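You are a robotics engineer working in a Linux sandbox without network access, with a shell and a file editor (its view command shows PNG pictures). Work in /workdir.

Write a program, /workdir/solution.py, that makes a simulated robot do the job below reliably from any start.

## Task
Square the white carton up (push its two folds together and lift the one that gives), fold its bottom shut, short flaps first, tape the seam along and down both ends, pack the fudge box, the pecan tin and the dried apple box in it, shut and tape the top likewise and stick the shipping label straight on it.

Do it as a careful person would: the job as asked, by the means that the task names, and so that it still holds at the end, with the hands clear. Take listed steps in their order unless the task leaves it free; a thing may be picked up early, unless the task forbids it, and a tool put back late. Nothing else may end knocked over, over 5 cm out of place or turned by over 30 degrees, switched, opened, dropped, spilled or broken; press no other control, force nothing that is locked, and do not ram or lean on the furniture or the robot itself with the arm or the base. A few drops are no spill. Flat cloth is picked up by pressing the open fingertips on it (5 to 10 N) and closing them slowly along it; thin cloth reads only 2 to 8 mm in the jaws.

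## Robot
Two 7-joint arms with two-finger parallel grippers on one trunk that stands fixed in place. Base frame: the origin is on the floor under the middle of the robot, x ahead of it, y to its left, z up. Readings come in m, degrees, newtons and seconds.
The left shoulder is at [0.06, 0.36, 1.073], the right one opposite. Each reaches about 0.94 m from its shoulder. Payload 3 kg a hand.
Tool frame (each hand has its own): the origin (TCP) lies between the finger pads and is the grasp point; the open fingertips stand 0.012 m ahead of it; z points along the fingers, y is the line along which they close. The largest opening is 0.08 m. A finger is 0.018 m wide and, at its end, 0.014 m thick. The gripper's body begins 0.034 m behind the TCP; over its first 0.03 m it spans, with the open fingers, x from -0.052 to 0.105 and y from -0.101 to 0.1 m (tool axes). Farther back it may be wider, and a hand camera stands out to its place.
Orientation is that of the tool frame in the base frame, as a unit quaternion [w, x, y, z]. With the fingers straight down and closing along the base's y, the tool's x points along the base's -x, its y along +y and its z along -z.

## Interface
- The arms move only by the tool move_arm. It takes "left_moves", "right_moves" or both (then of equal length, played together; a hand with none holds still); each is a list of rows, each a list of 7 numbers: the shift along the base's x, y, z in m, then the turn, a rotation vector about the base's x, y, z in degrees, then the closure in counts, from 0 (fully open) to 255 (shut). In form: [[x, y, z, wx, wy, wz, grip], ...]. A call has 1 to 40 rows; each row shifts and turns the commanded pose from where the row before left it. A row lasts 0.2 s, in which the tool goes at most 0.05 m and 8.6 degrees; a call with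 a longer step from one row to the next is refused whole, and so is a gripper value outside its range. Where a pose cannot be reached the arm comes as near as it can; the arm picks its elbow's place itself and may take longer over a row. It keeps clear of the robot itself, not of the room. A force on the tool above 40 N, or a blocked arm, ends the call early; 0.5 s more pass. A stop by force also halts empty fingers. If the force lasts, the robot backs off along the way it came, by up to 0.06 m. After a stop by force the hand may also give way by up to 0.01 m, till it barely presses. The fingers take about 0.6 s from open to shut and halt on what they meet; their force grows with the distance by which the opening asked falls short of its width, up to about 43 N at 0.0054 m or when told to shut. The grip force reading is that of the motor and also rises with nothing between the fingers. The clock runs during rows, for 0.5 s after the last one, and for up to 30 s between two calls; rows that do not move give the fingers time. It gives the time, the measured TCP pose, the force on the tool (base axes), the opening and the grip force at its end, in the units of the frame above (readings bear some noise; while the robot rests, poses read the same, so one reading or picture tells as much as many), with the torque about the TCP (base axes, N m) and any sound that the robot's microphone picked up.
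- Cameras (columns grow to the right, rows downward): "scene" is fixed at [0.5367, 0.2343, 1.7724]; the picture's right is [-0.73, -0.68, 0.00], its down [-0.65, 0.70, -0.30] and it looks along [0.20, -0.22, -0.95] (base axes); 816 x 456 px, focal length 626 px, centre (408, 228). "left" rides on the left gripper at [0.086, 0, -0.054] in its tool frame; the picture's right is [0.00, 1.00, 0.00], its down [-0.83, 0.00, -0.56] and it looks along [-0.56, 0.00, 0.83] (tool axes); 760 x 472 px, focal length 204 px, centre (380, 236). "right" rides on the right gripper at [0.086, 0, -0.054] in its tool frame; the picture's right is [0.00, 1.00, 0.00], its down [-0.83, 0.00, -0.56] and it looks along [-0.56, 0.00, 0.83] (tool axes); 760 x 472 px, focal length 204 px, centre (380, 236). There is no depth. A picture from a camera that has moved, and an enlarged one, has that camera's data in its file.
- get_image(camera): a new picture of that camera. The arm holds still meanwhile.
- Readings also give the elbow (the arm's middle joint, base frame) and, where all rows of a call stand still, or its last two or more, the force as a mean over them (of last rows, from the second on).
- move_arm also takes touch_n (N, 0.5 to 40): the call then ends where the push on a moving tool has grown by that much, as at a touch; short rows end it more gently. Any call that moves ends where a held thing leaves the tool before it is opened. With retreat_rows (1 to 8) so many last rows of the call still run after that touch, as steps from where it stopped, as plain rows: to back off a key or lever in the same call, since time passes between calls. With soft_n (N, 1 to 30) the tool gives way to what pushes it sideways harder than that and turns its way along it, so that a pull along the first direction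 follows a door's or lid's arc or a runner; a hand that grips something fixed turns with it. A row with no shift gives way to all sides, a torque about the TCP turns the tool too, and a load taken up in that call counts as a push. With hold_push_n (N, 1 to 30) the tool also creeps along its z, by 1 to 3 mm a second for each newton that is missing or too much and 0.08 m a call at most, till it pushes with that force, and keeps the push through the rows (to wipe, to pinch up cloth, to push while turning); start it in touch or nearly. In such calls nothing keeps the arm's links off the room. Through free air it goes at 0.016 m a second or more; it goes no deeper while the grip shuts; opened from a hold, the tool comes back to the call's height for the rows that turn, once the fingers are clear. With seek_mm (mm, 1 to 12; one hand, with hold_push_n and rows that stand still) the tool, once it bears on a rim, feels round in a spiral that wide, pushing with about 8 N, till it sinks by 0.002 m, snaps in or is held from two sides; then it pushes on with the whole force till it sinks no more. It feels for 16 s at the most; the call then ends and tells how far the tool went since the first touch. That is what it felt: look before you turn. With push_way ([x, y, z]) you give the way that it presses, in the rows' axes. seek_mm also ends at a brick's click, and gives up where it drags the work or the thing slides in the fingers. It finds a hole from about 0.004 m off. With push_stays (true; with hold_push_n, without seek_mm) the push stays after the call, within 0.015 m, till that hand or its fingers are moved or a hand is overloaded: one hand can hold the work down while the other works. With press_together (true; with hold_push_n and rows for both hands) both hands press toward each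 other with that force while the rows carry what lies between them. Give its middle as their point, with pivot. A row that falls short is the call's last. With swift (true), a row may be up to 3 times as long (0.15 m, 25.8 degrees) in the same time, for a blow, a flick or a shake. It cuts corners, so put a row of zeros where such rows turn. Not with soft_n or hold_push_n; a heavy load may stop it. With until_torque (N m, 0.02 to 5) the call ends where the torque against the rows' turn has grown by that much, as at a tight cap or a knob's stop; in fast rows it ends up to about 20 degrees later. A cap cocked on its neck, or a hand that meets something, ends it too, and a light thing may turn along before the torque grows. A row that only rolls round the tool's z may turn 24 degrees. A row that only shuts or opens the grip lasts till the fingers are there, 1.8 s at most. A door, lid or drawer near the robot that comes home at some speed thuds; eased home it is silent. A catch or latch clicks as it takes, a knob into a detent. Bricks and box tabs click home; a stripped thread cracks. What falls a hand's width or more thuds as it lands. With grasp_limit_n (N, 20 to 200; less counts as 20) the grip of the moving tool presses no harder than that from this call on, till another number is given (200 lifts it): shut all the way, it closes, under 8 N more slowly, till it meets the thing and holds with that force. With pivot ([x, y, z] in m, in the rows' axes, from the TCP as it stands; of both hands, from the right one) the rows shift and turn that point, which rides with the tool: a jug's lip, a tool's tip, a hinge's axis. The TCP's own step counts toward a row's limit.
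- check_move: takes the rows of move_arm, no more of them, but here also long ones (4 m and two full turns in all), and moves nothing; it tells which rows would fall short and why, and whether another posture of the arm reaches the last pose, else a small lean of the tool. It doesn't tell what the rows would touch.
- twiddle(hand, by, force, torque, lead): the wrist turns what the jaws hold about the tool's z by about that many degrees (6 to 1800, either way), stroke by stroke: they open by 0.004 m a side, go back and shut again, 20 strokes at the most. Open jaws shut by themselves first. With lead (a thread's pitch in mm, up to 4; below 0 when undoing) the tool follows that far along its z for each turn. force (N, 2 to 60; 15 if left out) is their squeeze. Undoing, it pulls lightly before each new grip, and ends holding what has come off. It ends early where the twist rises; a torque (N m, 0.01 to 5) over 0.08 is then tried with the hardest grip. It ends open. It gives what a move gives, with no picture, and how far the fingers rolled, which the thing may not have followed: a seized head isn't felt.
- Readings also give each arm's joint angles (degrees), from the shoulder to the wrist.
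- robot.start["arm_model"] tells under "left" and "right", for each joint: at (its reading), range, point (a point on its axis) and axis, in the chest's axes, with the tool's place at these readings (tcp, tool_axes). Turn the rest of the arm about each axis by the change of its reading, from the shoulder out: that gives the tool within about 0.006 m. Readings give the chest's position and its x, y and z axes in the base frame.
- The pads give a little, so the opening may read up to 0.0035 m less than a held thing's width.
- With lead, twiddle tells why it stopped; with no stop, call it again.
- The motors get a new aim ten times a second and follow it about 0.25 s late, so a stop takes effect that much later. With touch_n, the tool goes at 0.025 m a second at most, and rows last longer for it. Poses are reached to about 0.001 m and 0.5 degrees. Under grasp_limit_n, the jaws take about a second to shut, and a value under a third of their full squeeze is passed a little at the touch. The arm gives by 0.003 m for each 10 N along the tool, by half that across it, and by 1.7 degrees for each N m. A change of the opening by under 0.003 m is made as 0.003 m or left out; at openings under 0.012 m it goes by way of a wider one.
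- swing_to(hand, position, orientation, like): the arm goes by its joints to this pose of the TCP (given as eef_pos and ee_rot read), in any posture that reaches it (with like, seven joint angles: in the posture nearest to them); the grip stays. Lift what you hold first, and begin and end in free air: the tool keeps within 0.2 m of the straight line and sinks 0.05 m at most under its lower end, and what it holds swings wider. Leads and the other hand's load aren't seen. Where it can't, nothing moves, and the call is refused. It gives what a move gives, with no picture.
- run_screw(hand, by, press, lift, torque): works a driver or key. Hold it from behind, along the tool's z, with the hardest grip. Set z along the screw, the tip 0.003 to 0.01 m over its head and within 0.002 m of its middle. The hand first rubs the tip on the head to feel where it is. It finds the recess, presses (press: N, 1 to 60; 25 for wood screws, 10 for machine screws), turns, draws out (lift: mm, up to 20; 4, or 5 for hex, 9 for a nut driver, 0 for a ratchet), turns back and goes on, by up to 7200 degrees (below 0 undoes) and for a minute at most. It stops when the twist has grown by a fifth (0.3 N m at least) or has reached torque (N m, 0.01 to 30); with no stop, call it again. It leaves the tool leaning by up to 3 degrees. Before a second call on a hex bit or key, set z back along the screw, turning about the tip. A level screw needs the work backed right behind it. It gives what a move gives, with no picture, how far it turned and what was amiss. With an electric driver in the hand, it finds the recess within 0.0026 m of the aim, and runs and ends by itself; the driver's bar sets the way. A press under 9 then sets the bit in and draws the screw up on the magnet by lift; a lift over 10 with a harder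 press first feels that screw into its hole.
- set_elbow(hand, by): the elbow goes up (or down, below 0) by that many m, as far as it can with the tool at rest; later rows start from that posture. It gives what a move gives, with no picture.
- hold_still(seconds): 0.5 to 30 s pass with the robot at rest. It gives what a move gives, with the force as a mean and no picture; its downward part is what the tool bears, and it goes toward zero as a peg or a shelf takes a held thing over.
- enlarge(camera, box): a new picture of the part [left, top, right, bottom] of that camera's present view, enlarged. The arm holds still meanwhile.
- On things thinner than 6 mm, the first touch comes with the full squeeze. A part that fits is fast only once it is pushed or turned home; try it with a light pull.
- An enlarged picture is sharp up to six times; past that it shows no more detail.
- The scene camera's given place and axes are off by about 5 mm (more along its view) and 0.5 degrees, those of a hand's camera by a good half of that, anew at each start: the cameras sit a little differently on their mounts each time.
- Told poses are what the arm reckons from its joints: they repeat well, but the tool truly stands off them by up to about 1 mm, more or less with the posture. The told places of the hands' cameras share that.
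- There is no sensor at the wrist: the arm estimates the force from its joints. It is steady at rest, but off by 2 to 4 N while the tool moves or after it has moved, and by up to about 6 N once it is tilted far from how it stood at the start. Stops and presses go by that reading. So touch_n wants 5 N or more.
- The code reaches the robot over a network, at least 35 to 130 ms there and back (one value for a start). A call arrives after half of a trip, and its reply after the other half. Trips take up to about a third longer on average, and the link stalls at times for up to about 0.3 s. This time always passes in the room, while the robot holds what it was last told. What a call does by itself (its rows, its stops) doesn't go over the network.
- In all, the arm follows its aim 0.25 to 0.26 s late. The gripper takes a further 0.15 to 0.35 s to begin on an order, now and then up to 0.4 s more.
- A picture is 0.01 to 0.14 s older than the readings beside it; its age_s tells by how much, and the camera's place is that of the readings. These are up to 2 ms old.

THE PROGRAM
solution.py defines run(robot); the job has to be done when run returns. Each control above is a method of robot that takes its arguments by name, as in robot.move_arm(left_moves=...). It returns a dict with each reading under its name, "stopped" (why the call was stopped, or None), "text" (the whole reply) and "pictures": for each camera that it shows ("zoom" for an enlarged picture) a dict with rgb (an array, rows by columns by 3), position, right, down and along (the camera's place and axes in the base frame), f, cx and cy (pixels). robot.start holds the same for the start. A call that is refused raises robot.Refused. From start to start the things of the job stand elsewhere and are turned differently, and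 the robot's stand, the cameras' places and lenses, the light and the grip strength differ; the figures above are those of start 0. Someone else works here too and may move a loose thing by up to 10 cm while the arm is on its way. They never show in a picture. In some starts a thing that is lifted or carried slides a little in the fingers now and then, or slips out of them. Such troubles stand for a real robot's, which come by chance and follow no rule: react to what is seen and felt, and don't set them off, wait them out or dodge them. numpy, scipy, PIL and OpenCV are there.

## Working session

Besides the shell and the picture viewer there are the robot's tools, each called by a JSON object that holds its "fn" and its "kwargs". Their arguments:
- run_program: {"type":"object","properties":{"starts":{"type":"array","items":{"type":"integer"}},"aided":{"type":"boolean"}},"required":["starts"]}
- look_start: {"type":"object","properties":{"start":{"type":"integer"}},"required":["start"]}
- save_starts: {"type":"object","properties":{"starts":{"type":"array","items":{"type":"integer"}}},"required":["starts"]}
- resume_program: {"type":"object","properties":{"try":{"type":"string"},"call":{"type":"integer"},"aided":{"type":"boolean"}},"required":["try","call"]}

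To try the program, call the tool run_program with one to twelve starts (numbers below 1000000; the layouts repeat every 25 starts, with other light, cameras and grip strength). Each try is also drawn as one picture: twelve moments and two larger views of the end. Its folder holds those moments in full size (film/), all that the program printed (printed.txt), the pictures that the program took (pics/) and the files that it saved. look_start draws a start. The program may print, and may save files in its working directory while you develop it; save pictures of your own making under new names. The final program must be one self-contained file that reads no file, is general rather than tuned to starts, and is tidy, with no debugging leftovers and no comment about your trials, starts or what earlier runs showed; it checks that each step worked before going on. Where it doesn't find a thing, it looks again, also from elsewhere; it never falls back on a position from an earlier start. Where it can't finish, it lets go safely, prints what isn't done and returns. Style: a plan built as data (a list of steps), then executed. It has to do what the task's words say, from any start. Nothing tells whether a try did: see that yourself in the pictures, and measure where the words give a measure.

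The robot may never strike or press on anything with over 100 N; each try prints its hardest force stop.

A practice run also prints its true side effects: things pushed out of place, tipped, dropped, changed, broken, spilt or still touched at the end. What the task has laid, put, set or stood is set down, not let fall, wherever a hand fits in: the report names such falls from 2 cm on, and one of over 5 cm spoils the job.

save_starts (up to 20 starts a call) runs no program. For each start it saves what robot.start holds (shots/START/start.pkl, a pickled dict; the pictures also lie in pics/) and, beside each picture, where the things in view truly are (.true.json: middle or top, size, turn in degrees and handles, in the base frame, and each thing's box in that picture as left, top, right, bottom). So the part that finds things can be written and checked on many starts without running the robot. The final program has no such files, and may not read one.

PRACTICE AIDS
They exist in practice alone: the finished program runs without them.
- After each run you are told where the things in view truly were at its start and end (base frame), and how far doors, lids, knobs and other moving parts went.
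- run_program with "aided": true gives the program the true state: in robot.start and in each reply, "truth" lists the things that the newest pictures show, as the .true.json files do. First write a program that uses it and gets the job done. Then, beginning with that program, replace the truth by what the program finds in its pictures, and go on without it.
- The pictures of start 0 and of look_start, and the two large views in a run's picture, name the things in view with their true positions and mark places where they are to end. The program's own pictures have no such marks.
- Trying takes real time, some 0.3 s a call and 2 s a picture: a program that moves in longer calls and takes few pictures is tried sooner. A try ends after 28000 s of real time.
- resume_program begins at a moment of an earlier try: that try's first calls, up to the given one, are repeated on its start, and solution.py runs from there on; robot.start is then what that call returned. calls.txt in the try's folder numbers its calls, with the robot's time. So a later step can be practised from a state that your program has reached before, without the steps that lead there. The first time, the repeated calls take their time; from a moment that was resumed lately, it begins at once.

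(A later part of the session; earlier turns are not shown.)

```bash
cd /workdir && cat src/d_hand.py
```

```text
# ---------------------------------------------------------------- getting about, looking, and moving loose things

Hold = namedtuple("Hold", "name hand grasp")
NOWHERE = np.empty((0, 3))


class Handling:
    """What the steps of the job have in common."""

    def __init__(self, robot):
        self.rig = Rig(robot)
        self.scene = Scene(self.rig)
        self.station = self.gun_home = self.held = None
        self.lost, self.outcomes, self.views = set(), [], {}

    def travel(self, place, goals, height=0.28, then=None, direct=False):
        """Take the hands to their goals over the top of everything."""
        paths = {hand: over(place.inverse.pose(self.rig.aim[hand]), goal, height) for hand, goal in goals.items()}
        self.rig.fly(place, paths, then, direct)

    def go_home(self, *hands):
        """Take the hands to where they overlook the carton, elbows out."""
        rig = self.rig
        goals = {hand: self.station.pose(HOME[hand]) for hand in hands}
        goals = {hand: goal for hand, goal in goals.items() if np.linalg.norm(goal.p - rig.aim[hand].p) > 0.002}
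        if goals:
            self.travel(BASE, goals, 0.2)
        for hand, goal in goals.items():
            rig.settle(hand, rig.arms[hand].solve(goal, ELBOW_OUT, 60, keep_elbow=True)[0])

    def make_way(self, hand, pose):
        """Take the other hand aside if this one is to come near its half of the table."""
        if hand * self.station.local(pose.p)[1] < 0.1:
            self.travel(BASE, {-hand: SURVEY[-hand].moved((-0.15, -0.2 * hand, 0))})

    def lookouts(self):
        """Ever more pictures of the table, from one place after another."""
        views = []
        if self.station:
            self.travel(self.station, PEERING)
            views += self.scene.look(*HANDS)
        for x, y, apart, z in ((0, 0, 0, 0), (0.05, -0.08, 0, 0), (-0.05, 0.1, 0, 0.05), (-0.15, 0, 0.25, 0)):
            self.travel(BASE, {hand: pose.moved((x, y + hand * apart, z)) for hand, pose in SURVEY.items()})
            views += self.scene.look(*HANDS)
            yield views

    def observe(self, *guesses, hands=HANDS):
        """Look at the carton with free hands and tell how it is, starting from guesses."""
        scene = self.scene
        self.go_home(*hands)
        views = scene.look(*hands)
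        if not scene.seek_carton(views, guesses or [scene.carton, *self.outcomes]):
            self.lost.add(CARTON)
            raise Trouble("the carton is not where it should be")
        self.views, self.outcomes = dict(zip(hands, views)), []
        return scene.carton

    # -------- after a mishap

    def let_go(self):
        """Set down what is held and take both hands off the work."""
        rig = self.rig
        for _ in range(3):
            if self.held:
                with suppress(Trouble):
                    rig.grip([self.held.hand], 0)
                    self.set_down(self.scene.things[self.held.name].place)
        if self.held:
            self.lose()
        for hand in HANDS:
            with suppress(Trouble):
                rig.grip([hand], min(OPEN, rig.opening(hand) + 0.02))
                if rig.aim[hand].p[2] < 0.27:
                    rig.move(BASE, {hand: [rig.aim[hand].backed(0.045)]}, 0.015)
            with suppress(Trouble):
                rig.shift(hand, max(0, 0.3 - rig.aim[hand].p[2]) * Z)

    def lose(self):
        self.lost.add(self.held.name)
        self.held = None

    def recover(self):
        """See how the carton is now, and find what has been lost."""
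        scene = self.scene
        if CARTON in self.lost:
            self.search(CARTON, scene.seek_lost_carton)
        elif self.station:
            self.observe()
        for name in list(self.lost):
            self.search(name, partial(scene.seek, name, lost=True))

    def search(self, name, seek):
        if not any(map(seek, self.lookouts())):
            raise Trouble(f"the {name} is not to be found")
        self.lost.remove(name)
        self.observe()

    def sight(self, name, *hands):
        """Look at a thing where it is thought to be and tell how it lies."""
        if not self.scene.seek(name, self.scene.look(*hands)):
            self.lost.add(name)
            raise Trouble(f"the {name} is not where it should be")
        return self.scene.things[name]

    # -------- choosing grasps and places

    def feasible(self, hand, pose, chart):
        """Whether the hand can take a pose near the table, whose heights the chart gives."""
        return clears(pose, chart) and self.rig.arms[hand].reaches(pose)

    def holds(self, thing, neat):
        """The feasible ways to take a thing, best first. A neat one serves for laying it flat, packing it or taping with it."""
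        teams, barred = [[LEFT], [RIGHT]] if thing.name == GUN else [[RIGHT, LEFT]], 0
        if neat and thing.name == GUN:
            teams = [[LEFT]] if self.station.local(thing.pose(GUN_GRASP).p)[1] > 0.1 else []
        elif neat:
            barred = ON_FLAPS * footprint(self.station.point(block((-0.135, 0.135), (-0.2, 0.2), [0])))
            teams = [[hand for hand in teams[0] if self.rig.arms[hand].slack(self.station.pose(packing(0.03 * hand, 0.2, 0))) > 0.008]]
        charts = [np.maximum(self.scene.heights([thing.name], margin), barred) for margin in (0.015, 0.005)[not neat:]]
        return (Hold(thing.name, hand, grasp) for hands, chart, grasp in product(teams, charts, grasps(thing, neat)) for hand in hands
                if self.feasible(hand, thing.pose(grasp), chart))

    def onward(self, hold, neat, spot):
        """The poses that follow the hover over a thing, which is to be used or set down at the spot."""
        thing = self.scene.things[hold.name]
        pose = thing.pose(hold.grasp)
        if neat and hold.name == GUN:
            return [pose, *(passing()[:1] if thing.stance else self.poise())]
        return [pose, *over(pose, spot.pose(hold.grasp), 0.1)] if spot else [pose]

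    def poise(self):
        """The poses for raising the gun beside the carton: far from the table's edge, and turned so that the elbow can swing."""
        chart, under = self.scene.heights(but=[GUN, CARTON], margin=0.02), lattice(((-0.04, 0.04), (-0.02, 0.22), (0, 0)), 0.02)
        spots = [self.station.shifted(x, 0.19, -25) for x in (0.11, 0.08, 0.05, 0.02)]
        spot = min(spots, key=lambda spot: cells(chart, spot.point(under)).max())
        return [spot.pose(rolling(0, z, slant)) for z, slant in ((0.045, 55), (self.scene.carton.rim + 0.06, 44))]

    def choose_hold(self, name, neat=False, spot=None):
        """The best way to take a thing that the arm can go through with, if there is one."""
        rig, chart = self.rig, self.scene.heights(but=[name], margin=0)
        for hold in islice(self.holds(self.scene.things[name], neat), 30):
            then = self.onward(hold, neat, spot)
            if ((not spot or self.feasible(hold.hand, then[-1], chart))
                    and rig.route(hold.hand, over(rig.aim[hold.hand], hovering(then[0])), then)[1] < EASY):
                return hold
        return None

    def free_spot(self, hold, room):
        """The nearest place out of the way where a thing can be set down and taken again neatly, or failing that, taken in any way."""
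        (name, hand, grasp), scene, rig = hold, self.scene, self.rig
        thing, arm, room = scene.things[name], rig.arms[hand], [self.station.point(WORK_ROOM), room]
        if name != GUN:
            room.append(hand_points(scene.things[GUN].pose(GUN_GRASP)))
        limit, inland = cv2.erode(ceiling(np.vstack(room)), np.ones((5, 5))), depth(scene.table) > 0.02
        chart, crowded = (scene.heights(but=[name], margin=margin) for margin in (0.01, 0.01 if name == GUN else 0.04))
        spots = [Place(x, y, thing.yaw + turn) for x, y, _ in GRID[::4, ::4][(inland & (crowded == 0) & (limit > 0))[::4, ::4]]
                 for turn in (range(-180, 180, 20) if name == GUN else range(-90, 91, 30))]
        roof = thing.resting(BASE).roof()
        makeshift = None
        for spot in sorted(spots, key=lambda spot: spot.distance(thing) + 0.001 * abs(spot.yaw - thing.yaw)):
            top, pose = spot.point(roof), spot.pose(grasp)
            if (arm.slack(pose) > 0 and cells(inland, top).mean() > 0.93 and not cells(crowded, top).any() and not pokes(top, limit)
                    and self.feasible(hand, pose, chart) and rig.route(hand, [hovering(pose)], [pose], direct=True)[1] < EASY):
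                if any(self.handy(later, spot) for later in self.holds(thing.resting(spot), neat=True)):
                    return spot
                if not makeshift and spot.distance(arm.shoulder) < 0.72 and spot.distance(thing) + 0.001 * abs(spot.yaw - thing.yaw) > 0.08:
                    makeshift = spot
        if not makeshift:
            raise Trouble(f"there is no room for the {name}")
        return makeshift

    def handy(self, hold, spot):
        """Whether the hold is well within reach when the thing lies at the spot, and turned to suit the wrist."""
        arm, pose = self.rig.arms[hold.hand], spot.pose(hold.grasp)
        twist = hold.hand * wrap(bearing(pose.R[:, 0]) - bearing(pose.p - arm.shoulder))
        least, most = (-85, -40) if hold.name == GUN or self.scene.things[hold.name].upended else (-15, 75)
        return arm.slack(pose) > 0.02 and least < twist < most

    # -------- taking and setting down

    def approach(self, name, neat=False, spot=None):
        """Come down close over a thing that is seen to lie still, and tell how to take it."""
        rig, things, hand = self.rig, self.scene.things, None
        for _ in range(4):
            thing, hold = things[name], self.choose_hold(name, neat, spot)
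            if not hold:
                raise Trouble(f"the {name} can't be reached")
            if hand == -hold.hand:
                self.go_home(hand)
            hand, then = hold.hand, self.onward(hold, neat, spot)
            self.make_way(hand, then[0])
            self.travel(BASE, {hand: hovering(then[0])}, then={hand: then})
            if self.lies_still(thing, hand):
                rig.move(things[name], {hand: [hold.grasp.backed(0.025).moved(0.01 * Z)] * 3}, 0.02)
                if self.scene.confirms(name, self.scene.look(hand)):
                    return hold
        raise Trouble(f"the {name} does not stay in its place")

    def lies_still(self, thing, hand):
        seen = self.sight(thing.name, *HANDS if thing.askew else [hand])
        turn = wrap(seen.yaw - thing.yaw, thing.period)
        if seen.stance == thing.stance:
            self.scene.things[thing.name] = seen.turned_to(thing.yaw + turn)
        return seen.stance == thing.stance and seen.place.distance(thing) < 0.012 and abs(turn) < 12

    def check_held(self):
        name, hand, _ = self.held
        if self.rig.opening(hand) < 0.012:
            self.lose()
            raise Trouble(f"the {name} is not in the hand")

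    def take(self, hold, neat=True):
        (name, hand, grasp), rig = hold, self.rig
        thing = self.scene.things[name]
        if name == GUN:
            self.gun_home = self.gun_home or thing.place
        rig.move(thing, {hand: [grasp.backed(0.025), grasp]}, 0.007)
        self.held = hold
        rig.move(thing, {hand: [grasp.jaws(0)] * (1 if neat else 8)}, grasp_limit_n=200 if name == GUN else 20)
        self.check_held()
        if neat and abs(rig.opening(hand) - (np.ptp(HANDLE[:, 1]) if name == GUN else thing.size[1])) > 0.015:
            self.lose()
            raise Trouble(f"the {name} is askew in the hand")
        rig.shift(hand, 0.02 * Z, 0.01)

    def carry(self, goal):
        """Take what is held to a pose of the hand, as low as the things on the way allow; the heavy gun goes round the carton."""
        (name, hand, grasp), start = self.held, self.rig.aim[self.held.hand]
        roof, chart = self.scene.things[name].resting(BASE).roof(), self.scene.heights(but=[name], margin=0.02)
        bulk = np.vstack([(np.vstack([roof, roof * (1, 1, 0)]) - grasp.p) @ grasp.R, HAND_POINTS])
        for height, bend in product(sweep(0.05, 0.5, 0.01), (0, 0.05, 0.1) if name == GUN else [0]):
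            way = [pose.moved(max(0, height - pose.p[2]) * Z).jaws(0) for pose in (start, goal)]
            if bend:
                straight = between(*way)
                way.insert(1, straight[len(straight) // 2].moved(bend * Y))
            points = np.vstack([bulk @ pose.R.T + pose.p for pose in way[:1] + line(way)])
            if (points[:, 2] > cells(chart, points) + 0.025).all():
                break
        self.rig.fly(BASE, {hand: way + [goal.jaws(0)]}, direct=name == GUN)
        self.check_held()

    def lower(self, pose):
        """Bring what is held down to the pose, or only till it meets something; tell whether it got there."""
        rig, hand = self.rig, self.held.hand
        with suppress(Trouble):
            rig.move(BASE, {hand: [pose.jaws(0)]}, 0.005, touch_n=20)
        return rig.pose(hand).p[2] < pose.p[2] + 0.008

    def set_down(self, spot):
        self.check_held()
        (name, hand, grasp), rig = self.held, self.rig
        self.carry(spot.pose(grasp.moved(0.045 * Z)))
        landed = self.lower(spot.pose(grasp.moved(0.0015 * Z)))
        rig.grip([hand], grasp.w)
        self.held, self.scene.things[name] = None, self.scene.things[name].resting(spot)
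        if not landed:
            self.lost.add(name)
            raise Trouble(f"the {name} has not come down flat")
        rig.move(spot, {hand: [grasp.moved(0.03 * Z), grasp.moved(0.11 * Z)]}, 0.03)

    def transfer(self, name, room=NOWHERE, spot=None):
        """Move a thing to the spot, or else to a handy place outside the room."""
        hold = self.approach(name, spot=spot)
        spot = spot or self.free_spot(hold, room)
        self.take(hold, neat=False)
        self.leave_at(spot)

    def leave_at(self, spot):
        hand = self.held.hand
        self.set_down(spot)
        self.go_home(hand)
        self.go_home(*HANDS)

    def lay_flat(self, name):
        """Take a box that stands on its end from the side, and set it down on a long face."""
        hold, things = self.approach(name, neat=True), self.scene.things
        self.take(hold, neat=False)
        choices = [things[name]._replace(yaw=bearing(self.rig.aim[hold.hand].R[:, 2]), stance=stance) for stance in (0, 1)]
        things[name] = min(choices, key=lambda laid: abs(laid.size[1] - self.rig.opening(hold.hand)))
        thickness = things[name].size[2]
        self.held = hold._replace(grasp=laying(thickness, 0).moved(thickness / 2 * Z))
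        self.leave_at(self.free_spot(self.held, NOWHERE))

    def make_handy(self, name, room=NOWHERE):
        """See to it that a thing lies outside the room and can be taken neatly."""
        for _ in range(3):
            if not pokes(self.scene.things[name].roof(), ceiling(room)) and self.choose_hold(name, neat=True):
                return
            self.uncover(name, room)
            self.transfer(name, room)

    def uncover(self, name, room):
        """If a thing can't be taken, part it from its neighbours."""
        scene, thing = self.scene, self.scene.things[name]
        around = thing.place.point(lattice(((-0.12, 0.12), (-0.12, 0.12), (0, 0)), 0.015))
        beside = pokes(scene.carton.place.point(LID), ceiling(around)) and not scene.carton.lying and not scene.carton.holds(thing)
        if beside and not self.choose_hold(name):
            self.slide(self.place_off(thing))
        for other in sorted((scene.things[other] for other in LOOSE if other != name), key=thing.place.distance):
            if (thing.place.distance(other) < 0.2 and not scene.carton.holds(other)
                    and not self.choose_hold(name) and self.choose_hold(other.name)):
                self.transfer(other.name, np.vstack([room, around]))
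        if not scene.carton.holds(thing) and not self.choose_hold(name):
            self.shove(name)

    def shove(self, name):
        """Draw a thing nearer, or rather tip it over if it is the gun standing on an edge, so that it is left with room."""
        rig, scene, thing = self.rig, self.scene, self.scene.things[name]
        chart, whole = scene.heights(but=[name], margin=0.005), scene.heights(margin=0)
        leeway = np.minimum(depth((chart == 0) & scene.table), 0.01)
        shoulder = min((arm.shoulder for arm in rig.arms.values()), key=thing.place.distance)
        for choices in (toppling(thing) if name == GUN and thing.stance > 1 else [], drawing(thing, shoulder)):
            strokes = [stroke for _, some in sorted(choices, key=lambda choice: -cells(leeway, choice[0]).sum()) for stroke in some]
            for stroke, hand in product(strokes, HANDS):
                if (clears(stroke[0], whole) and all(self.feasible(hand, pose, chart) for pose in stroke)
                        and rig.route(hand, over(rig.aim[hand], stroke[0]), stroke)[1] < EASY):
                    self.make_way(hand, stroke[0])
                    self.travel(BASE, {hand: stroke[0].moved(0.04 * Z)}, then={hand: stroke})
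                    self.lost.add(name)
                    rig.move(BASE, {hand: stroke}, 0.007)
                    self.go_home(hand)
                    self.recover()
                    return
        self.lost.add(name)
        raise Trouble(f"the {name} can't be got at")

    # -------- shifting the carton

    def pinch(self, *hands):
        self.rig.grip(hands, 0, grasp_limit_n=200)
        if not all(0.0015 < self.rig.opening(hand) < 0.007 for hand in hands):
            raise Trouble("the flap is not between the fingers")

    def place_off(self, thing):
        """The place farthest from the thing that the carton can be slid to."""
        carton, chart = self.scene.carton, self.scene.heights(but=[CARTON, *self.scene.contents()], margin=0)
        bare = (chart == 0) & (depth(self.scene.table) > 0.01)
        places = [carton.place.shifted(x, y) for x, y, _ in lattice(((-0.03, 0.09), (-0.15, 0.15), (0, 0)), 0.03)]
        return max((place for place in places
                    if all(cells(bare, carton.place.toward(place, part).point(LID)).all() for part in (0.5, 1))
                    and all(self.feasible(side, place.pose(sliding(side, carton, 0.03, 70)), chart) for side in HANDS)),
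                   key=thing.place.distance, default=carton.place)

    def slide(self, goal):
        """Take the standing carton between both hands and slide it to the goal."""
        rig, carton, start = self.rig, self.scene.carton, self.scene.carton.place
        way, chart = [start.toward(goal, part) for part in sweep(0, 1, 0.2)], self.scene.heights(but=[CARTON, *self.scene.contents()])
        tilts = both(lambda side: next((tilt for tilt in (79, 70) if all(
            clears(place.pose(sliding(side, carton, 0.02, tilt)), chart, 0.015) for place in way)), 60))

        def poses(*gaps_and_lifts):
            return both(lambda side: [sliding(side, carton, gap, tilts[side]).moved(lift * Z) for gap, lift in gaps_and_lifts])

        steps, held = ((0.04, 0.07), (0.03, 0.02), (0.01, 0)), poses((-0.007, 0.004))
        self.outcomes = [carton.at(goal)]
        rig.fly(start, poses(steps[0]), poses(*steps), direct=True)
        rig.move(start, poses(*steps), 0.02)
        rig.move(start, poses((0, 0), (-0.007, 0)), 0.004)
        if carton.spread:
            self.pinch(*HANDS)
        rig.move(BASE, both(lambda side: [place.pose(held[side][0]) for place in way]), 0.012)
        rig.move(goal, poses((-0.007, 0), (0, 0)), 0.004)
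        rig.grip(HANDS, rig.aim[LEFT].w)
        rig.move(goal, poses(*steps[::-1]), 0.02)
        self.observe(carton.at(goal))

    def centre(self):
        """See to it that the standing carton is at the station."""
        for _ in range(2):
            carton = self.scene.carton
            if self.station.distance(carton) > 0.025 or abs(carton.yaw - self.station.yaw) > 8:
                self.slide(self.station)

    # -------- righting a fallen gun

    def roll_gun_over(self):
        """Hold the gun up, and let the right hand roll it round by the end of its handle."""
        rig, gun = self.rig, self.scene.things[GUN]
        left, turn = passing()[0], [passing(roll)[1] for roll in sweep(0, -180, 30)]
        self.make_way(LEFT, left)
        self.take(self.approach(GUN, neat=True))
        self.carry(left)
        self.travel(BASE, {RIGHT: turn[0].backed(0.045).jaws(0.06)}, then={RIGHT: turn})
        rig.move(BASE, {RIGHT: [turn[0].jaws(0.06)]}, 0.015)
        self.lost.add(GUN)
        self.hand_over(LEFT, 0.07)
        rig.move(BASE, {RIGHT: turn})
        rig.move(BASE, {LEFT: [left.jaws(0.06)]}, 0.015)
        self.hand_over(RIGHT, 0.045)
        self.make_way(LEFT, left)
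        self.held, self.scene.things[GUN] = Hold(GUN, LEFT, GUN_GRASP), gun._replace(stance=0)
        self.set_down(gun.place.shifted(0, -2 * GUN_GRASP.p[1]))
        self.recover()

    def hand_over(self, giver, distance):
        rig = self.rig
        rig.grip([-giver], 0, grasp_limit_n=200)
        if rig.opening(-giver) < 0.015:
            raise Trouble("the tape gun is not in the other hand")
        rig.grip([giver], 0.06)
        rig.move(BASE, {giver: [rig.aim[giver].backed(distance)]}, 0.02)

    def ready_gun(self):
        """See to it that the gun lies on its proper side, handy and out of the way."""
        for _ in range(4):
            if self.scene.things[GUN].stance > 1:
                self.shove(GUN)
                continue
            self.make_handy(GUN, self.station.point(WORK_ROOM))
            if not self.scene.things[GUN].stance:
                return
            self.roll_gun_over()
        raise Trouble("the tape gun does not lie on its proper side")
```

```bash
cd /workdir && cat src/e_job.py src/f_run.py
```

```text
# ---------------------------------------------------------------- the job

class Job(Handling):
    """The steps of the job. Each raises Trouble unless it has worked, and can then be begun again."""

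    def survey(self):
        scene = self.scene
        for views in self.lookouts():
            scene.chart_table(views)
            if not scene.carton:
                scene.seek_flat_carton(views)
            missing = [name for name in KINDS if name not in scene.things and not scene.seek(name, views)]
            if scene.carton and not missing:
                scene.chart_clutter(views)
                self.station = self.choose_station()
                return
        raise Trouble("not found: " + ", ".join(missing or [CARTON]))

    def choose_station(self):
        """The place to work on the carton: well on the table, clear of fixed things and within reach."""
        scene = self.scene
        middle = GRID[(GRID[..., 0] > 0.54) & (GRID[..., 0] < 0.82) & (abs(GRID[..., 1] - 0.15) < 0.25)][::3]
        inland, offside = depth(scene.table), depth(~scene.table)
        fixed, fringe = (scene.heights([*LOOSE, CARTON], margin) for margin in (0.01, 0.025))
        loose = [scene.heights_of(name) for name in LOOSE]
        needed = ceiling(np.vstack([scene.things[GUN].roof(), hand_points(scene.things[GUN].pose(GUN_GRASP)),
                                    hand_points(scene.things[FEEDER].pose(peeling(-0.02, 0.007, 0.024)))]))
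        farthest, choices = pinching(LEFT, scene.carton._replace(shear=90, rim=ON_BOTTOM), -35, 0, 72), []
        for spots, yaw in product(np.array_split(middle, 30), range(-10, 6, 5)):
            stretch = np.linalg.norm(spots[:, :2] - self.rig.arms[RIGHT].shoulder[:2], axis=1)
            room, lid = (spots[:, None] + points @ rot(Z, yaw).T for points in (WORK_ROOM, LID))
            feet = spots[:, None] + block((-0.095, 0.095), (-END, END), [0]) @ rot(Z, yaw).T
            cost = 60 * np.maximum(0, stretch - 0.79) + 15 * abs(spots[:, 0] - 0.67) + 10 * abs(spots[:, 1] - 0.13) + 0.03 * abs(yaw)
            cost += 500 * np.maximum(0, 0.015 - self.rig.arms[LEFT].slack(farthest.turned(rot(Z, yaw)).moved(spots)))
            cost += 500 * cells(offside, feet).max(axis=1)
            cost += 20 * np.maximum(0, 0.16 - cells(inland, spots + rot(Z, yaw) @ UNDER_GUN))
            cost += (3 * (cells(fixed, room) > room[..., 2]) + 0.15 * (cells(fringe, room) > room[..., 2])).sum(axis=1)
            cost += sum((cells(chart, room) > room[..., 2]).any(axis=1) for chart in loose) + 4 * pokes(lid, needed)
            choices.append((cost.min(), Place(*spots[cost.argmin(), :2], yaw)))
        return min(choices)[1]

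    # -------- squaring and turning the carton

    def squaring_place(self):
        """The best place to square the carton at, and the room that it takes there and on the way there."""
        scene, start = self.scene, self.scene.carton.place
        stages = [squaring(2, 0, 0.022), squaring(40, 0.14), squaring(90, 0.14)]
        sheet = lattice(((-0.127, 0.127), (-FOLD, FOLD), (0, 0)), 0.015)
        needs = [sheet] + [hand_points(pose) for stage in stages for pose in stage.values()]
        if start.yaw < -90:
            needs += [sheet @ rot(Z, turn) for turn in range(15, 180, 15)]
        needs = np.vstack(needs)
        needs = needs[needs[:, 2] < 0.08]
        charts = [(40, scene.heights(but=[*LOOSE, CARTON]))] + [(2, scene.heights_of(name)) for name in LOOSE]
        offside = depth(depth(scene.table) < 0.03)

        def room(place):
            way = [start.toward(place._replace(yaw=start.yaw), part).point(sheet) for part in (0.5, 1)]
            return np.vstack([place.point(needs), *way])

        def cost(place):
            points = room(place)
            slack = min(self.rig.arms[side].slack(place.pose(stage[side])) for stage in stages for side in HANDS)
            cramp = self.rig.arms[LEFT].slack(place.shifted(0, -0.06).pose(lifting(ON_FLAPS, 0, 0).backed(0.05))) - 0.43
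            hits = [weight * min(1, (cells(chart, points) > points[:, 2]).sum() / weight) for weight, chart in charts]
            return (sum(hits) + 300 * max(0, 0.015 - slack) + 15 * max(0, 0.68 - place.x) + (place != start) + 5 * place.distance(start)
                    + 200 * max(0, cramp) + 300 * cells(offside, place.point(block([-0.05], (-0.18, FOLD), [0]))).max())

        shifts = [(x, y) for x in sweep(-0.1, 0.1, 0.02) for y in sweep(-0.1, 0.14, 0.02)]
        yaws = {wrap(start.yaw, 180), self.station.yaw}
        best = min([start] + [Place(start.x + x, start.y + y, yaw) for x, y in shifts for yaw in yaws],
                   key=lambda place: cost(place) + 100 * (place.yaw < -90))
        return best, room(best)

    def drag(self, goal):
        """Press on the flat carton and slide it to the goal."""
        rig, carton = self.rig, self.scene.carton
        start = carton.place
        path = [start.pose(DRAGGING)] + [goal._replace(yaw=yaw).pose(DRAGGING) for yaw in sweep(start.yaw, goal.yaw, 4)]
        self.outcomes = [carton.at(start.toward(goal, part)) for part in (0.4, 0.7, 1)]
        self.travel(BASE, {LEFT: path[0].moved(0.025 * Z)}, 0.14, {LEFT: path})
        rig.move(start, {LEFT: [DRAGGING]}, 0.004)
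        rig.move(BASE, {LEFT: path}, 0.01)
        rig.shift(LEFT, 0.03 * Z, 0.01)
        self.observe(*self.outcomes[1:])

    def clear_table(self):
        """Move aside what would be in the way of the work, and the carton to where both its folds are free."""
        self.go_home(*HANDS)
        for _ in range(4):
            goal, room = self.squaring_place()
            for name in (TIN, APPLE, FUDGE, GUN):
                self.make_handy(name, np.vstack([room, self.station.point(WORK_ROOM)]))
            carton = self.scene.carton
            if (goal.distance(carton) < 0.01 and abs(goal.yaw - carton.yaw) < 4) or carton.shear > 15:
                return
            self.drag(goal)
        raise Trouble("the carton does not slide to where there is room")

    def square_up(self):
        """Push the folds together, lift the right one, and fold a short flap in to keep the carton square."""
        rig, carton = self.rig, self.scene.carton
        if carton.shear > SQUARE:
            return
        shear = carton.shear if carton.shear > 15 else 2
        place = carton.place.shifted(0, WIDTH / 2 * (cos(shear) - 1))
        slide = float(np.clip(WIDTH / 2 - place.local(self.station.point((0, 0, 0)))[1], 0.08, 0.14))
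        squared, ready = place.shifted(0, WIDTH / 2 - slide), squaring(shear, 0, 0.022)
        stages = both(lambda side: [squaring(angle, slide)[side] for angle in [shear, *RISE[RISE[:, 0] > shear + 3, 0]]])
        reach_in = [tip_at(vec(0, 0.14, 0.06), lean(LEFT, 60), PAD, 0.03), locking(0, 0.03), locking(0, 0.004)]
        fold_in = [locking(angle) for angle in sweep(0, 110, 5)]
        then = {**stages, LEFT: stages[LEFT] + [pose.moved((WIDTH / 2 - slide) * Y) for pose in reach_in + fold_in]}
        self.outcomes = [carton.at(squared, shear=angle) for angle in (40, 85)]
        self.travel(place, both(lambda side: ready[side].moved(0.02 * Z)), 0.14, then, direct=True)
        rig.move(place, both(lambda side: [ready[side]]), 0.005)
        rig.move(place, both(lambda side: stages[side][:3]), 0.003)
        rig.move(place, both(lambda side: stages[side][2:]), 0.007, 3.5)
        rig.grip([RIGHT], 0.07)
        rig.shift(RIGHT, -0.009 * Z, 0.002)
        rig.move(squared, {LEFT: reach_in}, 0.02)
        rig.move(squared, {LEFT: fold_in}, 0.007)
        rig.move(squared, {LEFT: [locking(angle) for angle in sweep(105, 30, 15)] + [locking(30, 0.04)]}, 0.02)
        rig.move(squared, {RIGHT: [tip_at(vec(0, -0.125, 0.175), lean(RIGHT, 20), PAD, 0.07)]}, 0.01)
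        if self.observe(carton.at(squared, shear=85, left=50)).shear < SQUARE:
            raise Trouble("the carton has not stayed square")

    def stand_up(self):
        """Take the carton by a long flap and stand it at the station, mouth up."""
        rig, carton = self.rig, self.scene.carton
        if not carton.lying:
            return
        rim, place = carton.rim, carton.place
        ready = place.pose(lifting(rim, 0, 0.05))
        path = [place.toward(self.station, angle / 90).pose(lifting(rim, angle, 0, 0.004 + 0.004 * sin(2 * angle))) for angle in sweep(0, 90, 5)]
        self.outcomes = [carton.at(place.toward(self.station, part), lying=part < 0.5) for part in (0.4, 0.6, 1)]
        self.travel(BASE, {LEFT: ready.backed(0.05)}, 0.24, {LEFT: path}, direct=True)
        rig.move(BASE, {LEFT: [ready]}, 0.02)
        self.pinch(LEFT)
        rig.move(BASE, {LEFT: path}, 0.02, 6)
        rig.grip([LEFT], 0.03)
        rig.move(BASE, {LEFT: [rig.aim[LEFT].backed(0.06)]})
        if self.observe(*self.outcomes[::2]).lying:
            raise Trouble("the carton has not stood up")

    def lay_down(self):
        """Clasp the carton between both hands and lay it on its side, its open end toward the left shoulder."""
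        rig, scene = self.rig, self.scene
        if scene.carton.lying:
            return
        ready, chart = both(lambda side: clasping(side, 0, -0.012)), scene.heights(but=[CARTON], margin=0.025)
        if not all(clears(scene.carton.place.pose(pose), chart) for pose in ready.values()):
            self.slide(self.station)
        place, goal = scene.carton.place, self.station._replace(yaw=min(self.station.yaw, -2))
        self.outcomes = [Carton(*goal, 180 - scene.carton.shear, 0, 0, 0, 0, ON_BOTTOM, True)]
        rig.fly(place, both(lambda side: [clasping(side, 0, -0.02, 0.05), ready[side]]))
        rig.move(place, both(lambda side: [clasping(side, 0, 0.007)]), 0.004)
        rig.move(BASE, both(lambda side: [place.toward(goal, angle / 90).pose(clasping(side, angle, 0.007, 0.008))
                                          for angle in sweep(0, 90, 6)]), 0.014, 6.5)
        rig.move(goal, both(lambda side: [clasping(side, 90, 0.007, 0.001), clasping(side, 90, -0.003, 0.001)]), 0.004)
        rig.move(goal, both(lambda side: [clasping(side, 90, -0.02), clasping(side, 90, -0.03, 0.1)]), 0.03)
        if not self.observe().lying:
            raise Trouble("the carton has not turned over")

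    def spin(self):
        """Turn the shut carton by quarter turns till its taped end has come to the right."""
        rig, scene = self.rig, self.scene
        for _ in range(6):
            scene.carton = scene.carton._replace(yaw=self.station.yaw + (scene.carton.yaw - self.station.yaw + 15) % 180 - 15)
            if scene.carton.yaw < self.station.yaw + 25:
                if self.taped(RIGHT):
                    return
                self.centre()
            carton, turned = scene.carton, scene.carton.yaw - self.station.yaw
            wall, half, offset = (0, SIDE, 0.085) if turned < 75 else (90, END, 0.042)
            place, at, first = carton.place._replace(yaw=self.station.yaw), partial(nudging, carton.rim, half, offset), turned - wall
            self.outcomes = [carton._replace(yaw=place.yaw + wall + angle) for angle in (45, 90)]
            rig.fly(place, {side: [at(side, first, 0.015, 0.06)] for side in HANDS})
            rig.move(place, {side: [at(side, first, 0.015)] for side in HANDS}, 0.02)
            if max(rig.give(side)[2] for side in HANDS) > 0.008:
                raise Trouble("a finger has come down on the carton")
            rig.move(place, {side: [at(side, angle) for angle in sweep(first, 90, 5)] for side in HANDS}, 0.012)
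            rig.move(place, {side: [at(side, 90, 0.012), at(side, 90, 0.015, 0.06)] for side in HANDS}, 0.02)
            self.observe(self.outcomes[1])
        raise Trouble("the carton has not turned round")

    # -------- flaps

    def fold_short_flaps(self):
        """Fold both short flaps in and leave the left hand holding them down."""
        self.centre()
        rig, carton = self.rig, self.scene.carton
        if max(carton.near, carton.far) > 25 and min(carton.left, carton.right) > 45:
            return
        place, rim = carton.place, carton.rim
        start = {LEFT: carton.left, RIGHT: carton.right}
        ready = both(lambda side: pushing_in(side, rim, start[side], 0.008 if start[side] < -20 else 0.014))
        rig.fly(place, both(lambda side: [ready[side].moved((0, side * 0.035, 0.08))]))
        rig.move(place, both(lambda side: [ready[side].moved((0, side * 0.035, 0.008)), ready[side]]), 0.03)
        together = abs(start[LEFT] - start[RIGHT]) < 30
        for sides in [HANDS] if together else [[side] for side in sorted(HANDS, key=start.get, reverse=True)]:
            count = len(sweep(start[sides[0]], 103, 8))
            rig.move(place, {side: [pushing_in(side, rim, angle) for angle in np.linspace(start[side], 103, count)]
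                             + [pushing_in(side, rim, 103, -0.006)] for side in sides}, 0.008)
        rig.move(place, {LEFT: [pushing_in(LEFT, rim, angle, 0.004) for angle in (90, 60)]
                         + [tip_at(vec(0, 0.13, rim + 0.09), lean(LEFT, 60), PAD, 0.05)]}, 0.02)
        place = self.observe(carton._replace(left=58, right=105), hands=[LEFT]).place
        rig.fly(place, {LEFT: [bridging(rim, 0.07, 0.11), bridging(rim, 0.02, 0.06)]})
        rig.move(place, {LEFT: [bridging(rim, 0.016, 0.04), bridging(rim, 0.004, 0.015), bridging(rim, 0, -0.004)]}, 0.008)
        rig.move(place, {RIGHT: [pushing_in(RIGHT, rim, 90, 0.01), tip_at(vec(-0.02, -0.15, rim + 0.045), lean(RIGHT, 70), PAD, 0.05)]}, 0.02)
        if self.observe(self.scene.carton._replace(left=90, right=90), hands=[RIGHT]).right < 68:
            raise Trouble("the short flaps are not down")
        self.scene.carton = self.scene.carton._replace(far=carton.far)

    def fold_long_flaps(self):
        """Crease both long flaps in over the short ones, which then stay under them."""
        rig, carton = self.rig, self.scene.carton
        place, rim, tilt = carton.place, carton.rim, 85

        def seize(side, angle):
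            rig.fly(place, {side: [pinching(side, carton, angle, 0.05, tilt, 0.06).moved(0.04 * Z),
                                   pinching(side, carton, angle, 0.05, tilt, 0.04)]},
                    {side: [pinching(side, carton, later, 0, tilt) for later in (angle, 40, 75)]}, direct=True)
            rig.move(place, {side: [pinching(side, carton, angle, 0.05, tilt)]}, 0.02)
            self.pinch(side)

        def bend(sides, first, last, step=5):
            rig.move(place, {side: [pinching(side, carton, angle, 0, tilt) for angle in sweep(first, last, step)] for side in sides}, 0.015)

        def release(side):
            rig.grip([side], 0.03)
            rig.move(place, {side: [pinching(side, carton, 45, 0.03, tilt, 0.045)]}, 0.02)

        seize(RIGHT, carton.near)
        bend([RIGHT], carton.near, 40)
        rig.move(BASE, {LEFT: [rig.arms[LEFT].drawn_in(rig.aim[LEFT].backed(0.11)).jaws(0.05)]}, 0.03)
        bend([RIGHT], 40, 74)
        rig.fly(place, {LEFT: [tip_at(vec(0.05, 0.17, carton.rim + 0.13), lean(LEFT, 60), PAD, 0.05)]})
< truncated lines 240-260 >
...(lambda side: [pushing_out(side, rim, angle) for angle in sweep(first, 120, 6)]), 0.008)
        rig.move(place, both(lambda side: [pushing_out(side, rim, angle) for angle in sweep(105, 60, 15)]
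                             + [pushing_out(side, rim, 50, 0.05)]), 0.02)
        if not self.observe(carton._replace(left=-64, right=-64)).spread:
            raise Trouble("the short flaps have not stayed open")

    def spread_long_flaps(self):
        self.centre()
        rig, carton = self.rig, self.scene.carton
        place, start = carton.place, {LEFT: carton.far, RIGHT: carton.near}
        reachable = [angle for angle in range(-60, -35, 5) if rig.arms[LEFT].slack(place.pose(pinching(LEFT, carton, angle, 0, 72))) > 0.02]
        peak = {LEFT: min(reachable, default=-35), RIGHT: -72}

        def clear(side, angle, opening, *shifts):
            return [pinching(side, carton, angle, opening, 72, out).moved(lift * Z) for out, lift in shifts]

        bends = both(lambda side: [pinching(side, carton, angle, 0, 72)
                                   for angle in np.r_[np.linspace(start[side], peak[side], 14), peak[side] * sweep(0.85, 0.5, 0.12)]])
        rig.fly(place, both(lambda side: clear(side, start[side], 0.04, (0.04, 0.07))), bends, direct=True)
        rig.move(place, both(lambda side: clear(side, start[side], 0.04, (0.03, 0.03), (0, 0))), 0.02)
        self.pinch(*HANDS)
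        rig.move(place, bends, 0.015)
        rig.grip(HANDS, 0.03)
        rig.move(place, both(lambda side: clear(side, peak[side] / 2, 0.03, (0.04, 0.01), (0.06, 0.1))), 0.02)
        carton = self.observe(carton._replace(near=peak[RIGHT] / 2, far=peak[LEFT] / 2))
        if carton.near > -20 or carton.far > -5:
            raise Trouble("the long flaps have not stayed open")

    # -------- taping

    def taped(self, side):
        """Whether the last look showed tape on that half of the seam and down that end of the carton."""
        carton = self.scene.carton
        strips = [block((-0.01, 0.01), side * sweep(0.01, 0.1, 0.01), [carton.rim + 0.002]),
                  block((-0.008, 0, 0.008), [side * END], carton.rim - sweep(0.012, 0.036, 0.006))]
        return all(self.views[side].shows((*TAPE, RED), carton.place.point(strip)).mean() > 0.7 for strip in strips)

    def hold_shut(self):
        """Bring both long flaps down with the right hand and press the carton onto the table."""
        rig, carton = self.rig, self.scene.carton
        place, rim, ajar = carton.place, carton.rim, min(carton.near, carton.far) < 75
        rig.fly(place, {RIGHT: [holding(rim, 0.1, OPEN, 0.04), holding(rim, 0.07, OPEN)]})
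        if ajar:
            rig.move(place, {RIGHT: [holding(rim, 0.03, OPEN), holding(rim, 0.012, 0.05)]}, 0.005)
            place = self.observe(carton._replace(near=78, far=78), hands=[LEFT]).place
        rig.move(place, {RIGHT: [holding(rim, 0.01, 0.03)]}, 0.004 if ajar else 0.02)
        rig.move(place, {RIGHT: [holding(rim, -0.003, 0.03)]}, 0.003)
        if ajar and rig.give(RIGHT)[2] > 0.0085:
            raise Trouble("the long flaps have caught on each other")
        rig.shift(RIGHT, float(np.clip(rig.give(RIGHT)[2] - 0.0105, -0.01, 0.005)) * Z, 0.003)
        self.observe(self.scene.carton._replace(near=90, far=90, left=90, right=90), hands=[LEFT])

    def feel(self, place, poses, direction, force):
        """Step the gun through the poses till the push on it has grown by the force or pries the jaws; give that pose's index."""
        rig, direction, pushes, shut = self.rig, rot(Z, place.yaw) @ direction, [], self.rig.opening(LEFT)
        for index, pose in enumerate(poses):
            rig.move(place, {LEFT: [pose] * 3}, 0.003)
            pushes.append(rig.force(LEFT) @ direction)
            if pushes[-1] > np.mean(sorted(pushes)[:2]) + force or rig.opening(LEFT) > shut + 0.0006:
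                return index
        return -1

    def roll_tape(self):
        """Roll tape from past the middle of the seam to its left end and, against the right hand, down the wall; then cut it."""
        rig, carton = self.rig, self.scene.carton
        place, rim = carton.place, carton.rim

        def at(y, z, slant):
            on_wall = y > END + 0.008 or z < 0
            return Place(0, y, on_wall * (carton.shear - 90)).pose(rolling(0, rim + z, slant))

        # The more level the gun, the harder it can press on the wall without turning in the jaws.
        chart = self.scene.heights(but=[GUN, CARTON])
        level = next((slant for slant in (82, 74) if clears(place.pose(at(0.125, -0.045, slant)), chart, 0.008)), 66)
        course = [at(0.1, 0.05, 48), at(-0.008, 0.05, 50), at(-0.008, 0.028, 50), at(0.106, 0.012, 50),
                  at(0.125, -0.045, level), at(0.13, -0.045, 28), at(0.21, -0.03, 35)]
        low, raised = self.poise()
        self.carry(low)
        rig.move(BASE, {LEFT: [raised]})
        rig.limber(LEFT, [place.pose(pose) for pose in course])
        self.check_held()
        rig.move(place, {LEFT: course[:3]})
        heights = sweep(0.023, 0.003, 0.002)
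        z = heights[self.feel(place, [at(-0.008, z, 50) for z in heights], Z, 6)]
        rig.move(place, {LEFT: [at(0.106, z - 0.0005, 50)]}, 0.006)
        rig.move(place, {RIGHT: [holding(rim, 0.012, 0.03), backing(carton, 0.027, 0.014), backing(carton, -0.012, 0.014), backing(carton, -0.012)]}, 0.012)
        corner = [at(END + 0.0145 * sin(angle), z - 0.009 * (1 - cos(angle)), 50 + angle / 6) for angle in range(0, 91, 15)]
        rig.move(place, {LEFT: corner}, 0.004, 4)
        ys, z = sweep(END + 0.018, END - 0.014, 0.002), z - 0.017
        rig.move(place, {LEFT: [at(ys[0], z, slant) for slant in sweep(65, level, 6)[1:]]}, 0.012)
        y = ys[self.feel(place, [at(y, z, level) for y in ys], Y, 5.5)] - 0.0025
        rig.move(place, {LEFT: [at(y, -0.045, level)], RIGHT: [backing(carton, -0.04)]}, 0.005)
        slants = sweep(level, 28, 7)[1:]
        rig.move(place, {LEFT: [at(y + max(0, 0.02 * sin(47 - slant)), -0.045, slant) for slant in slants],
                         RIGHT: [backing(carton, np.interp(slant, (35, 55), (-0.025, -0.04))) for slant in slants]}, 0.013, 3.6)
        rig.move(place, {LEFT: [at(0.17, -0.045, 28)], RIGHT: [backing(carton, -0.025, 0.025)]}, 0.008)
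        rig.move(place, {LEFT: course[-1:], RIGHT: [backing(carton, 0.06, 0.03)]})

    def tape_half(self):
        """Hold the flaps shut, tape the left half of the seam and the left end, and put the gun down."""
        self.ready_gun()
        self.centre()
        if self.taped(LEFT):
            return
        self.hold_shut()
        self.take(self.approach(GUN, neat=True))
        self.roll_tape()
        self.set_down(self.scene.things[GUN].place)
        self.observe()
        if not self.taped(LEFT):
            raise Trouble("the tape has not stuck")

    def return_gun(self):
        gun, home = self.scene.things[GUN], self.gun_home
        if home.distance(gun) < 0.03 and abs(wrap(gun.yaw - home.yaw)) < 15:
            return
        vacant = not cells(self.scene.heights(but=[GUN, "clutter"], margin=0), gun.at(home).roof()).any()
        if vacant and self.choose_hold(GUN, spot=home):
            self.transfer(GUN, spot=home)
        else:
            print("The tape gun can't be put back where it lay and is left on the table nearby.")

    # -------- packing and labelling

    def slot(self, thing):
        """The hand's pose for letting go of a thing low in the carton, clear of what is in it, and how the thing then lies."""
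        (_, width, height), place, arm = thing.size, self.scene.carton.place, self.rig.arms[self.held.hand]
        chart, choices = self.scene.heights(but=[thing.name, CARTON, "clutter"], margin=0), []
        for y, dip in SLOTS:
            lands = y + height * sin(dip)
            packed = thing.resting(place.shifted(packing(y, 0, dip).p[0], lands))
            under = np.maximum(cells(chart, packed.roof()), FLOOR)
            touching = under.max() + height * cos(dip) + width / 2 * abs(sin(dip))
            points = hand_points(place.pose(packing(y, 0, dip).jaws(width + 0.012)))
            z = max(touching + 0.003 * (dip == 0), 0.047 if dip else 0.071, (cells(chart, points) - points[:, 2]).max() + 0.003)
            cost = 30 * (z - touching) + 200 * max(0, under.max() + height - 0.087) + (under < under.max() - 0.005).mean()
            cost += 500 * max(0, 0.004 - arm.slack(place.pose(packing(y, 0.2, dip))))
            choices.append((cost + 0.01 * abs(dip) + 5 * abs(lands - PACKING_ORDER[thing.name]), y, z, dip, packed._replace(lift=under.max())))
        _, y, z, dip, packed = min(choices)
        return packing(y, z, dip), packed

    def packed(self, thing):
        return self.scene.carton.holds(thing) and thing.roof()[:, 2].max() < ON_BOTTOM - 0.005

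    def pack(self, name):
        rig, scene = self.rig, self.scene
        if self.packed(scene.things[name]):
            return
        self.make_handy(name)
        if scene.things[name].upended:
            self.lay_flat(name)
            self.make_handy(name)
        self.centre()
        self.take(self.approach(name, neat=True))
        (down, packed), place, hand = self.slot(scene.things[name]), scene.carton.place, self.held.hand
        above = down.moved((0.13 + packed.size[2] - down.p[2]) * Z)
        self.carry(place.pose(above))
        rig.move(place, {hand: [down.moved(0.045 * Z)]}, 0.02)
        self.lower(place.pose(down))
        loose = down.jaws(packed.size[1] + 0.012)
        rig.grip([hand], loose.w)
        self.held, scene.things[name] = None, packed
        rig.move(place, {hand: [loose.moved((0.22 - down.p[2]) * Z)]}, 0.025)
        if not self.packed(self.sight(name, hand)):
            raise Trouble(f"the {name} is not down in the carton")
        self.observe()

    def labelled(self):
        """Whether the last look showed the label over the near half of the tape, its edge along the seam."""
        xs, ys = sweep(-0.018, 0.018, 0.001), sweep(-0.045, 0.02, 0.004)
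        bare = self.views[RIGHT].shows(TAPE, self.scene.carton.place.point(block(xs, ys, [ON_BOTTOM + 0.002])))
        covered = np.ptp(xs) * (~bare).reshape(len(xs), -1).mean(axis=0)
        return covered.min() > 0.012 and abs(np.polyfit(ys, covered, 1)[0]) < sin(10)

    def lay_label(self):
        """Peel the label off the feeder, roll it onto the lid, and pin it there while the fingers come off its glue."""
        rig, scene = self.rig, self.scene
        if self.labelled():
            return
        feeder, place, hover = scene.things[FEEDER].place, scene.carton.place, peeling(-0.04, 0.16)
        nip = [peeling(-0.018, 0.007, 0.024), peeling(0.004, 0.007, 0.024), peeling(0.006, 0.014, 0.012), peeling(0.009, 0.023)]
        lift = [peeling(x, z) for x, z in ((0.006, 0.035), (-0.006, 0.06), (-0.03, 0.1))]
        way = [Place(*feeder.toward(place, 0.4)[:2], 40).pose(nipping(-0.04, 0.26, pitch=58)), place.pose(sticking(-0.035, 0.16))]
        roll = [sticking(y, z) for y, z in ((-0.035, 0.082), (-0.05, 0.065), (-0.06, 0.046), (-0.065, 0.028))]
        self.travel(feeder, {RIGHT: hover.jaws(OPEN)}, then={RIGHT: nip + lift})
        feeder = self.sight(FEEDER, RIGHT).place
        rig.move(feeder, {RIGHT: nip[:1]}, 0.025)
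        for pose in nip[1:]:
            rig.move(feeder, {RIGHT: [pose]}, 0.005, grasp_limit_n=200)
        rig.grip([RIGHT], 0)
        rig.move(feeder, {RIGHT: lift + [hover]}, 0.012)
        if scene.look(RIGHT)[0].shows(WHITE, feeder.point(lattice(((0, 0.05), (-0.03, 0.03), LABEL[:2, 2]), 0.005))).mean() > 0.4:
            raise Trouble("the label has stayed on the feeder")
        rig.fly(BASE, {RIGHT: way}, {RIGHT: [place.pose(pose) for pose in roll]}, direct=True)
        rig.move(place, {RIGHT: roll}, 0.005)
        rig.fly(place, {LEFT: [dabbing(0.06, 0.1), dabbing(0.022, 0.02)]})
        rig.move(place, {LEFT: [dabbing(0.022, -0.002)]}, 0.003)
        rig.grip([RIGHT], 0.012)
        rig.move(place, {RIGHT: [sticking(-0.095, 0.028, 0.012)]}, 0.003)
        rig.move(place, {RIGHT: [sticking(-0.19, 0.11, 0.012)], LEFT: [dabbing(0.022, 0.03)]}, 0.03)
        self.observe()
        if not self.labelled():
            raise Trouble("the label does not lie straight on the lid")

    def press_label(self):
        rig, place = self.rig, self.scene.carton.place
        rig.fly(place, {LEFT: [dabbing(0.06, 0.1), dabbing(0.032, 0.02)]})
        for opening, ys in ((0.04, sweep(0.032, -0.063, 0.02)), (0.012, sweep(-0.054, 0.022, 0.04))):
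            rig.move(place, {LEFT: [dabbing(y, z, opening) for y in ys for z in (0.009, 0.004, 0.001, -0.002, -0.002, 0.009)]})
        rig.shift(LEFT, 0.03 * Z)
        self.observe()
        if not self.labelled():
            raise Trouble("the label has not stuck")


# A step that fails is begun again from so many steps back.
Step = namedtuple("Step", "what action arguments back", defaults=[(), 0])
PLAN = [
    Step("find the things", Job.survey),
    Step("make room", Job.clear_table),
    Step("square the carton up", Job.square_up, back=1),
    Step("stand it bottom up", Job.stand_up),
    Step("fold the bottom's short flaps", Job.fold_short_flaps),
    Step("fold the bottom's long flaps", Job.fold_long_flaps, back=1),
    Step("tape one half of the bottom", Job.tape_half),
    Step("turn the carton round", Job.spin),
    Step("tape the other half of the bottom", Job.tape_half),
    Step("lay the carton on its side", Job.lay_down),
    Step("stand it on its bottom", Job.stand_up),
    Step("spread the top's short flaps", Job.spread_short_flaps),
    Step("spread the top's long flaps", Job.spread_long_flaps),
    *(Step(f"pack the {name}", Job.pack, (name,)) for name in PACKING_ORDER),
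    Step("fold the top's short flaps", Job.fold_short_flaps),
    Step("fold the top's long flaps", Job.fold_long_flaps, back=1),
    Step("tape one half of the top", Job.tape_half),
    Step("turn the carton round again", Job.spin),
    Step("tape the other half of the top", Job.tape_half),
    Step("lay the label on the lid", Job.lay_label),
    Step("press the label down", Job.press_label),
    Step("put the tape gun back", Job.return_gun),
]
ATTEMPTS = 6


def run(robot):
    job, index, failures, upset = Job(robot), 0, Counter(), False
    while index < len(PLAN):
        step = PLAN[index]
        try:
            if upset:
                job.recover()
            step.action(job, *step.arguments)
            index, upset = index + 1, False
        except (Trouble, robot.Refused) as trouble:
            print(f"Could not {step.what}: {trouble}.")
            job.let_go()
            failures[index] += 1
            if failures[index] == ATTEMPTS:
                print("Not done: " + "; ".join(later.what for later in PLAN[index:]) + ".")
                return
            index, upset = index - step.back, True
    print("The carton is packed, taped and labelled.")
```

```bash
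cd /workdir && cat mk.py; cat dev/extra.py; ls runs | tail -30; cat runs/089_start352/printed.txt; cat runs/089_start352/log.txt | head -40
```

```text
import sys,glob,pickle,base64,py_compile,os
cfg={k:eval(v) for k,v in(a.split('=') for a in sys.argv[1:] if '=' in a)}
s=''.join(open(f).read() for f in sorted(glob.glob('src/*.py')))
if 'final' not in sys.argv:
    if 'run' in cfg:
        d=glob.glob(f"runs/{cfg['run']:03d}_start{cfg.get('s','*')}")[0];n,start,state=pickle.load(open(f"{d}/ck_{cfg.get('ck',cfg['first'])}.pkl",'rb'))
        cfg.update(call=n,start=base64.b64encode(pickle.dumps(start)),state=state);print('resume',os.path.basename(d),'call',n)
    s+='\nCFG='+repr(cfg)+'\n'+open('dev/truth.py').read()+(open('dev/extra.py').read() if 'extra' in sys.argv else '')+open('dev/hook.py').read()
open('solution.py','w').write(s);py_compile.compile('solution.py',doraise=True)
def first(job):
    job.go_home(*HANDS);rig=job.rig;h=RIGHT
    c=vec(*job.scene.things[FUDGE][:2],0.030);job.make_way(h,Pose(c,FLAT,0));sg=1;begun=0
    for tilt,spin,w in [(14,0,.02),(21,0,.02),(28,0,.02),(35,0,.02),(42,0,.02),(49,0,.02),(49,0,0),(49,0,.08),(49,6,.08),(49,-6,.08),(49,14,.08),(49,-14,.08),(35,8,.08),(35,-8,.08),(58,8,.08),(58,0,.02)]:
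        R=rot(Z,20)@reaching(tilt)@rot(Z,spin)
        side=(np.sign(R[2,1]) or 1)*(w>.05)
        p=Pose(c-R@vec(-PAD,side*w/2,TIP),R,w);d=rot(Z,20)@X*0.012*-sg;sg=-sg
        if not begun: job.travel(BASE,{h:p.moved(.05*Z)});begun=1
        rig.move(BASE,{h:[p.moved(.025*Z)]*4},.02)
        rig.move(BASE,{h:[p,p.moved(d)]},.007);F=rig.force(h)
        rig.move(BASE,{h:[p.moved(d+.025*Z)]},.02);rig.picture(h);n=vec(*rig.robot.T[FUDGE]['centre'][:2],.03)
        print(tilt,spin,w,I(F-rig.force(h)),I(1000*(n-c)));c=n
PLAN[1]=Step('shove',first)
085_start334
085_start336
085_start337
085_start338
085_start342
085_start343
085_start346
085_start347
086_start337
087_start328
088_start337
089_start350
089_start351
089_start352
089_start353
089_start354
089_start355
089_start356
089_start357
089_start358
089_start359
089_start360
089_start361
090_start1202
090_start1207
090_start1211
090_start1227
090_start352
091_start352
092_start352
Could not make room: a move was stopped (stopped in row 2 (right hand): the held thing left the tool; the commanded pose is now the measured one).
Could not make room: the dried apple box can't be reached.
Could not make room: the dried apple box can't be reached.
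Could not make room: the dried apple box can't be reached.
Could not make room: the dried apple box can't be reached.
Could not make room: the dried apple box can't be reached.
Not done: make room; square the carton up; stand it bottom up; fold the bottom's short flaps; fold the bottom's long flaps; tape one half of the bottom; turn the carton round; tape the other half of the bottom; lay the carton on its side; stand it on its bottom; spread the top's short flaps; spread the top's long flaps; pack the fudge box; pack the pecan tin; pack the dried apple box; fold the top's short flaps; fold the top's long flaps; tape one half of the top; turn the carton round again; tape the other half of the top; lay the label on the lid; press the label down; put the tape gun back.cat: runs/089_start352/log.txt: No such file or directory
```

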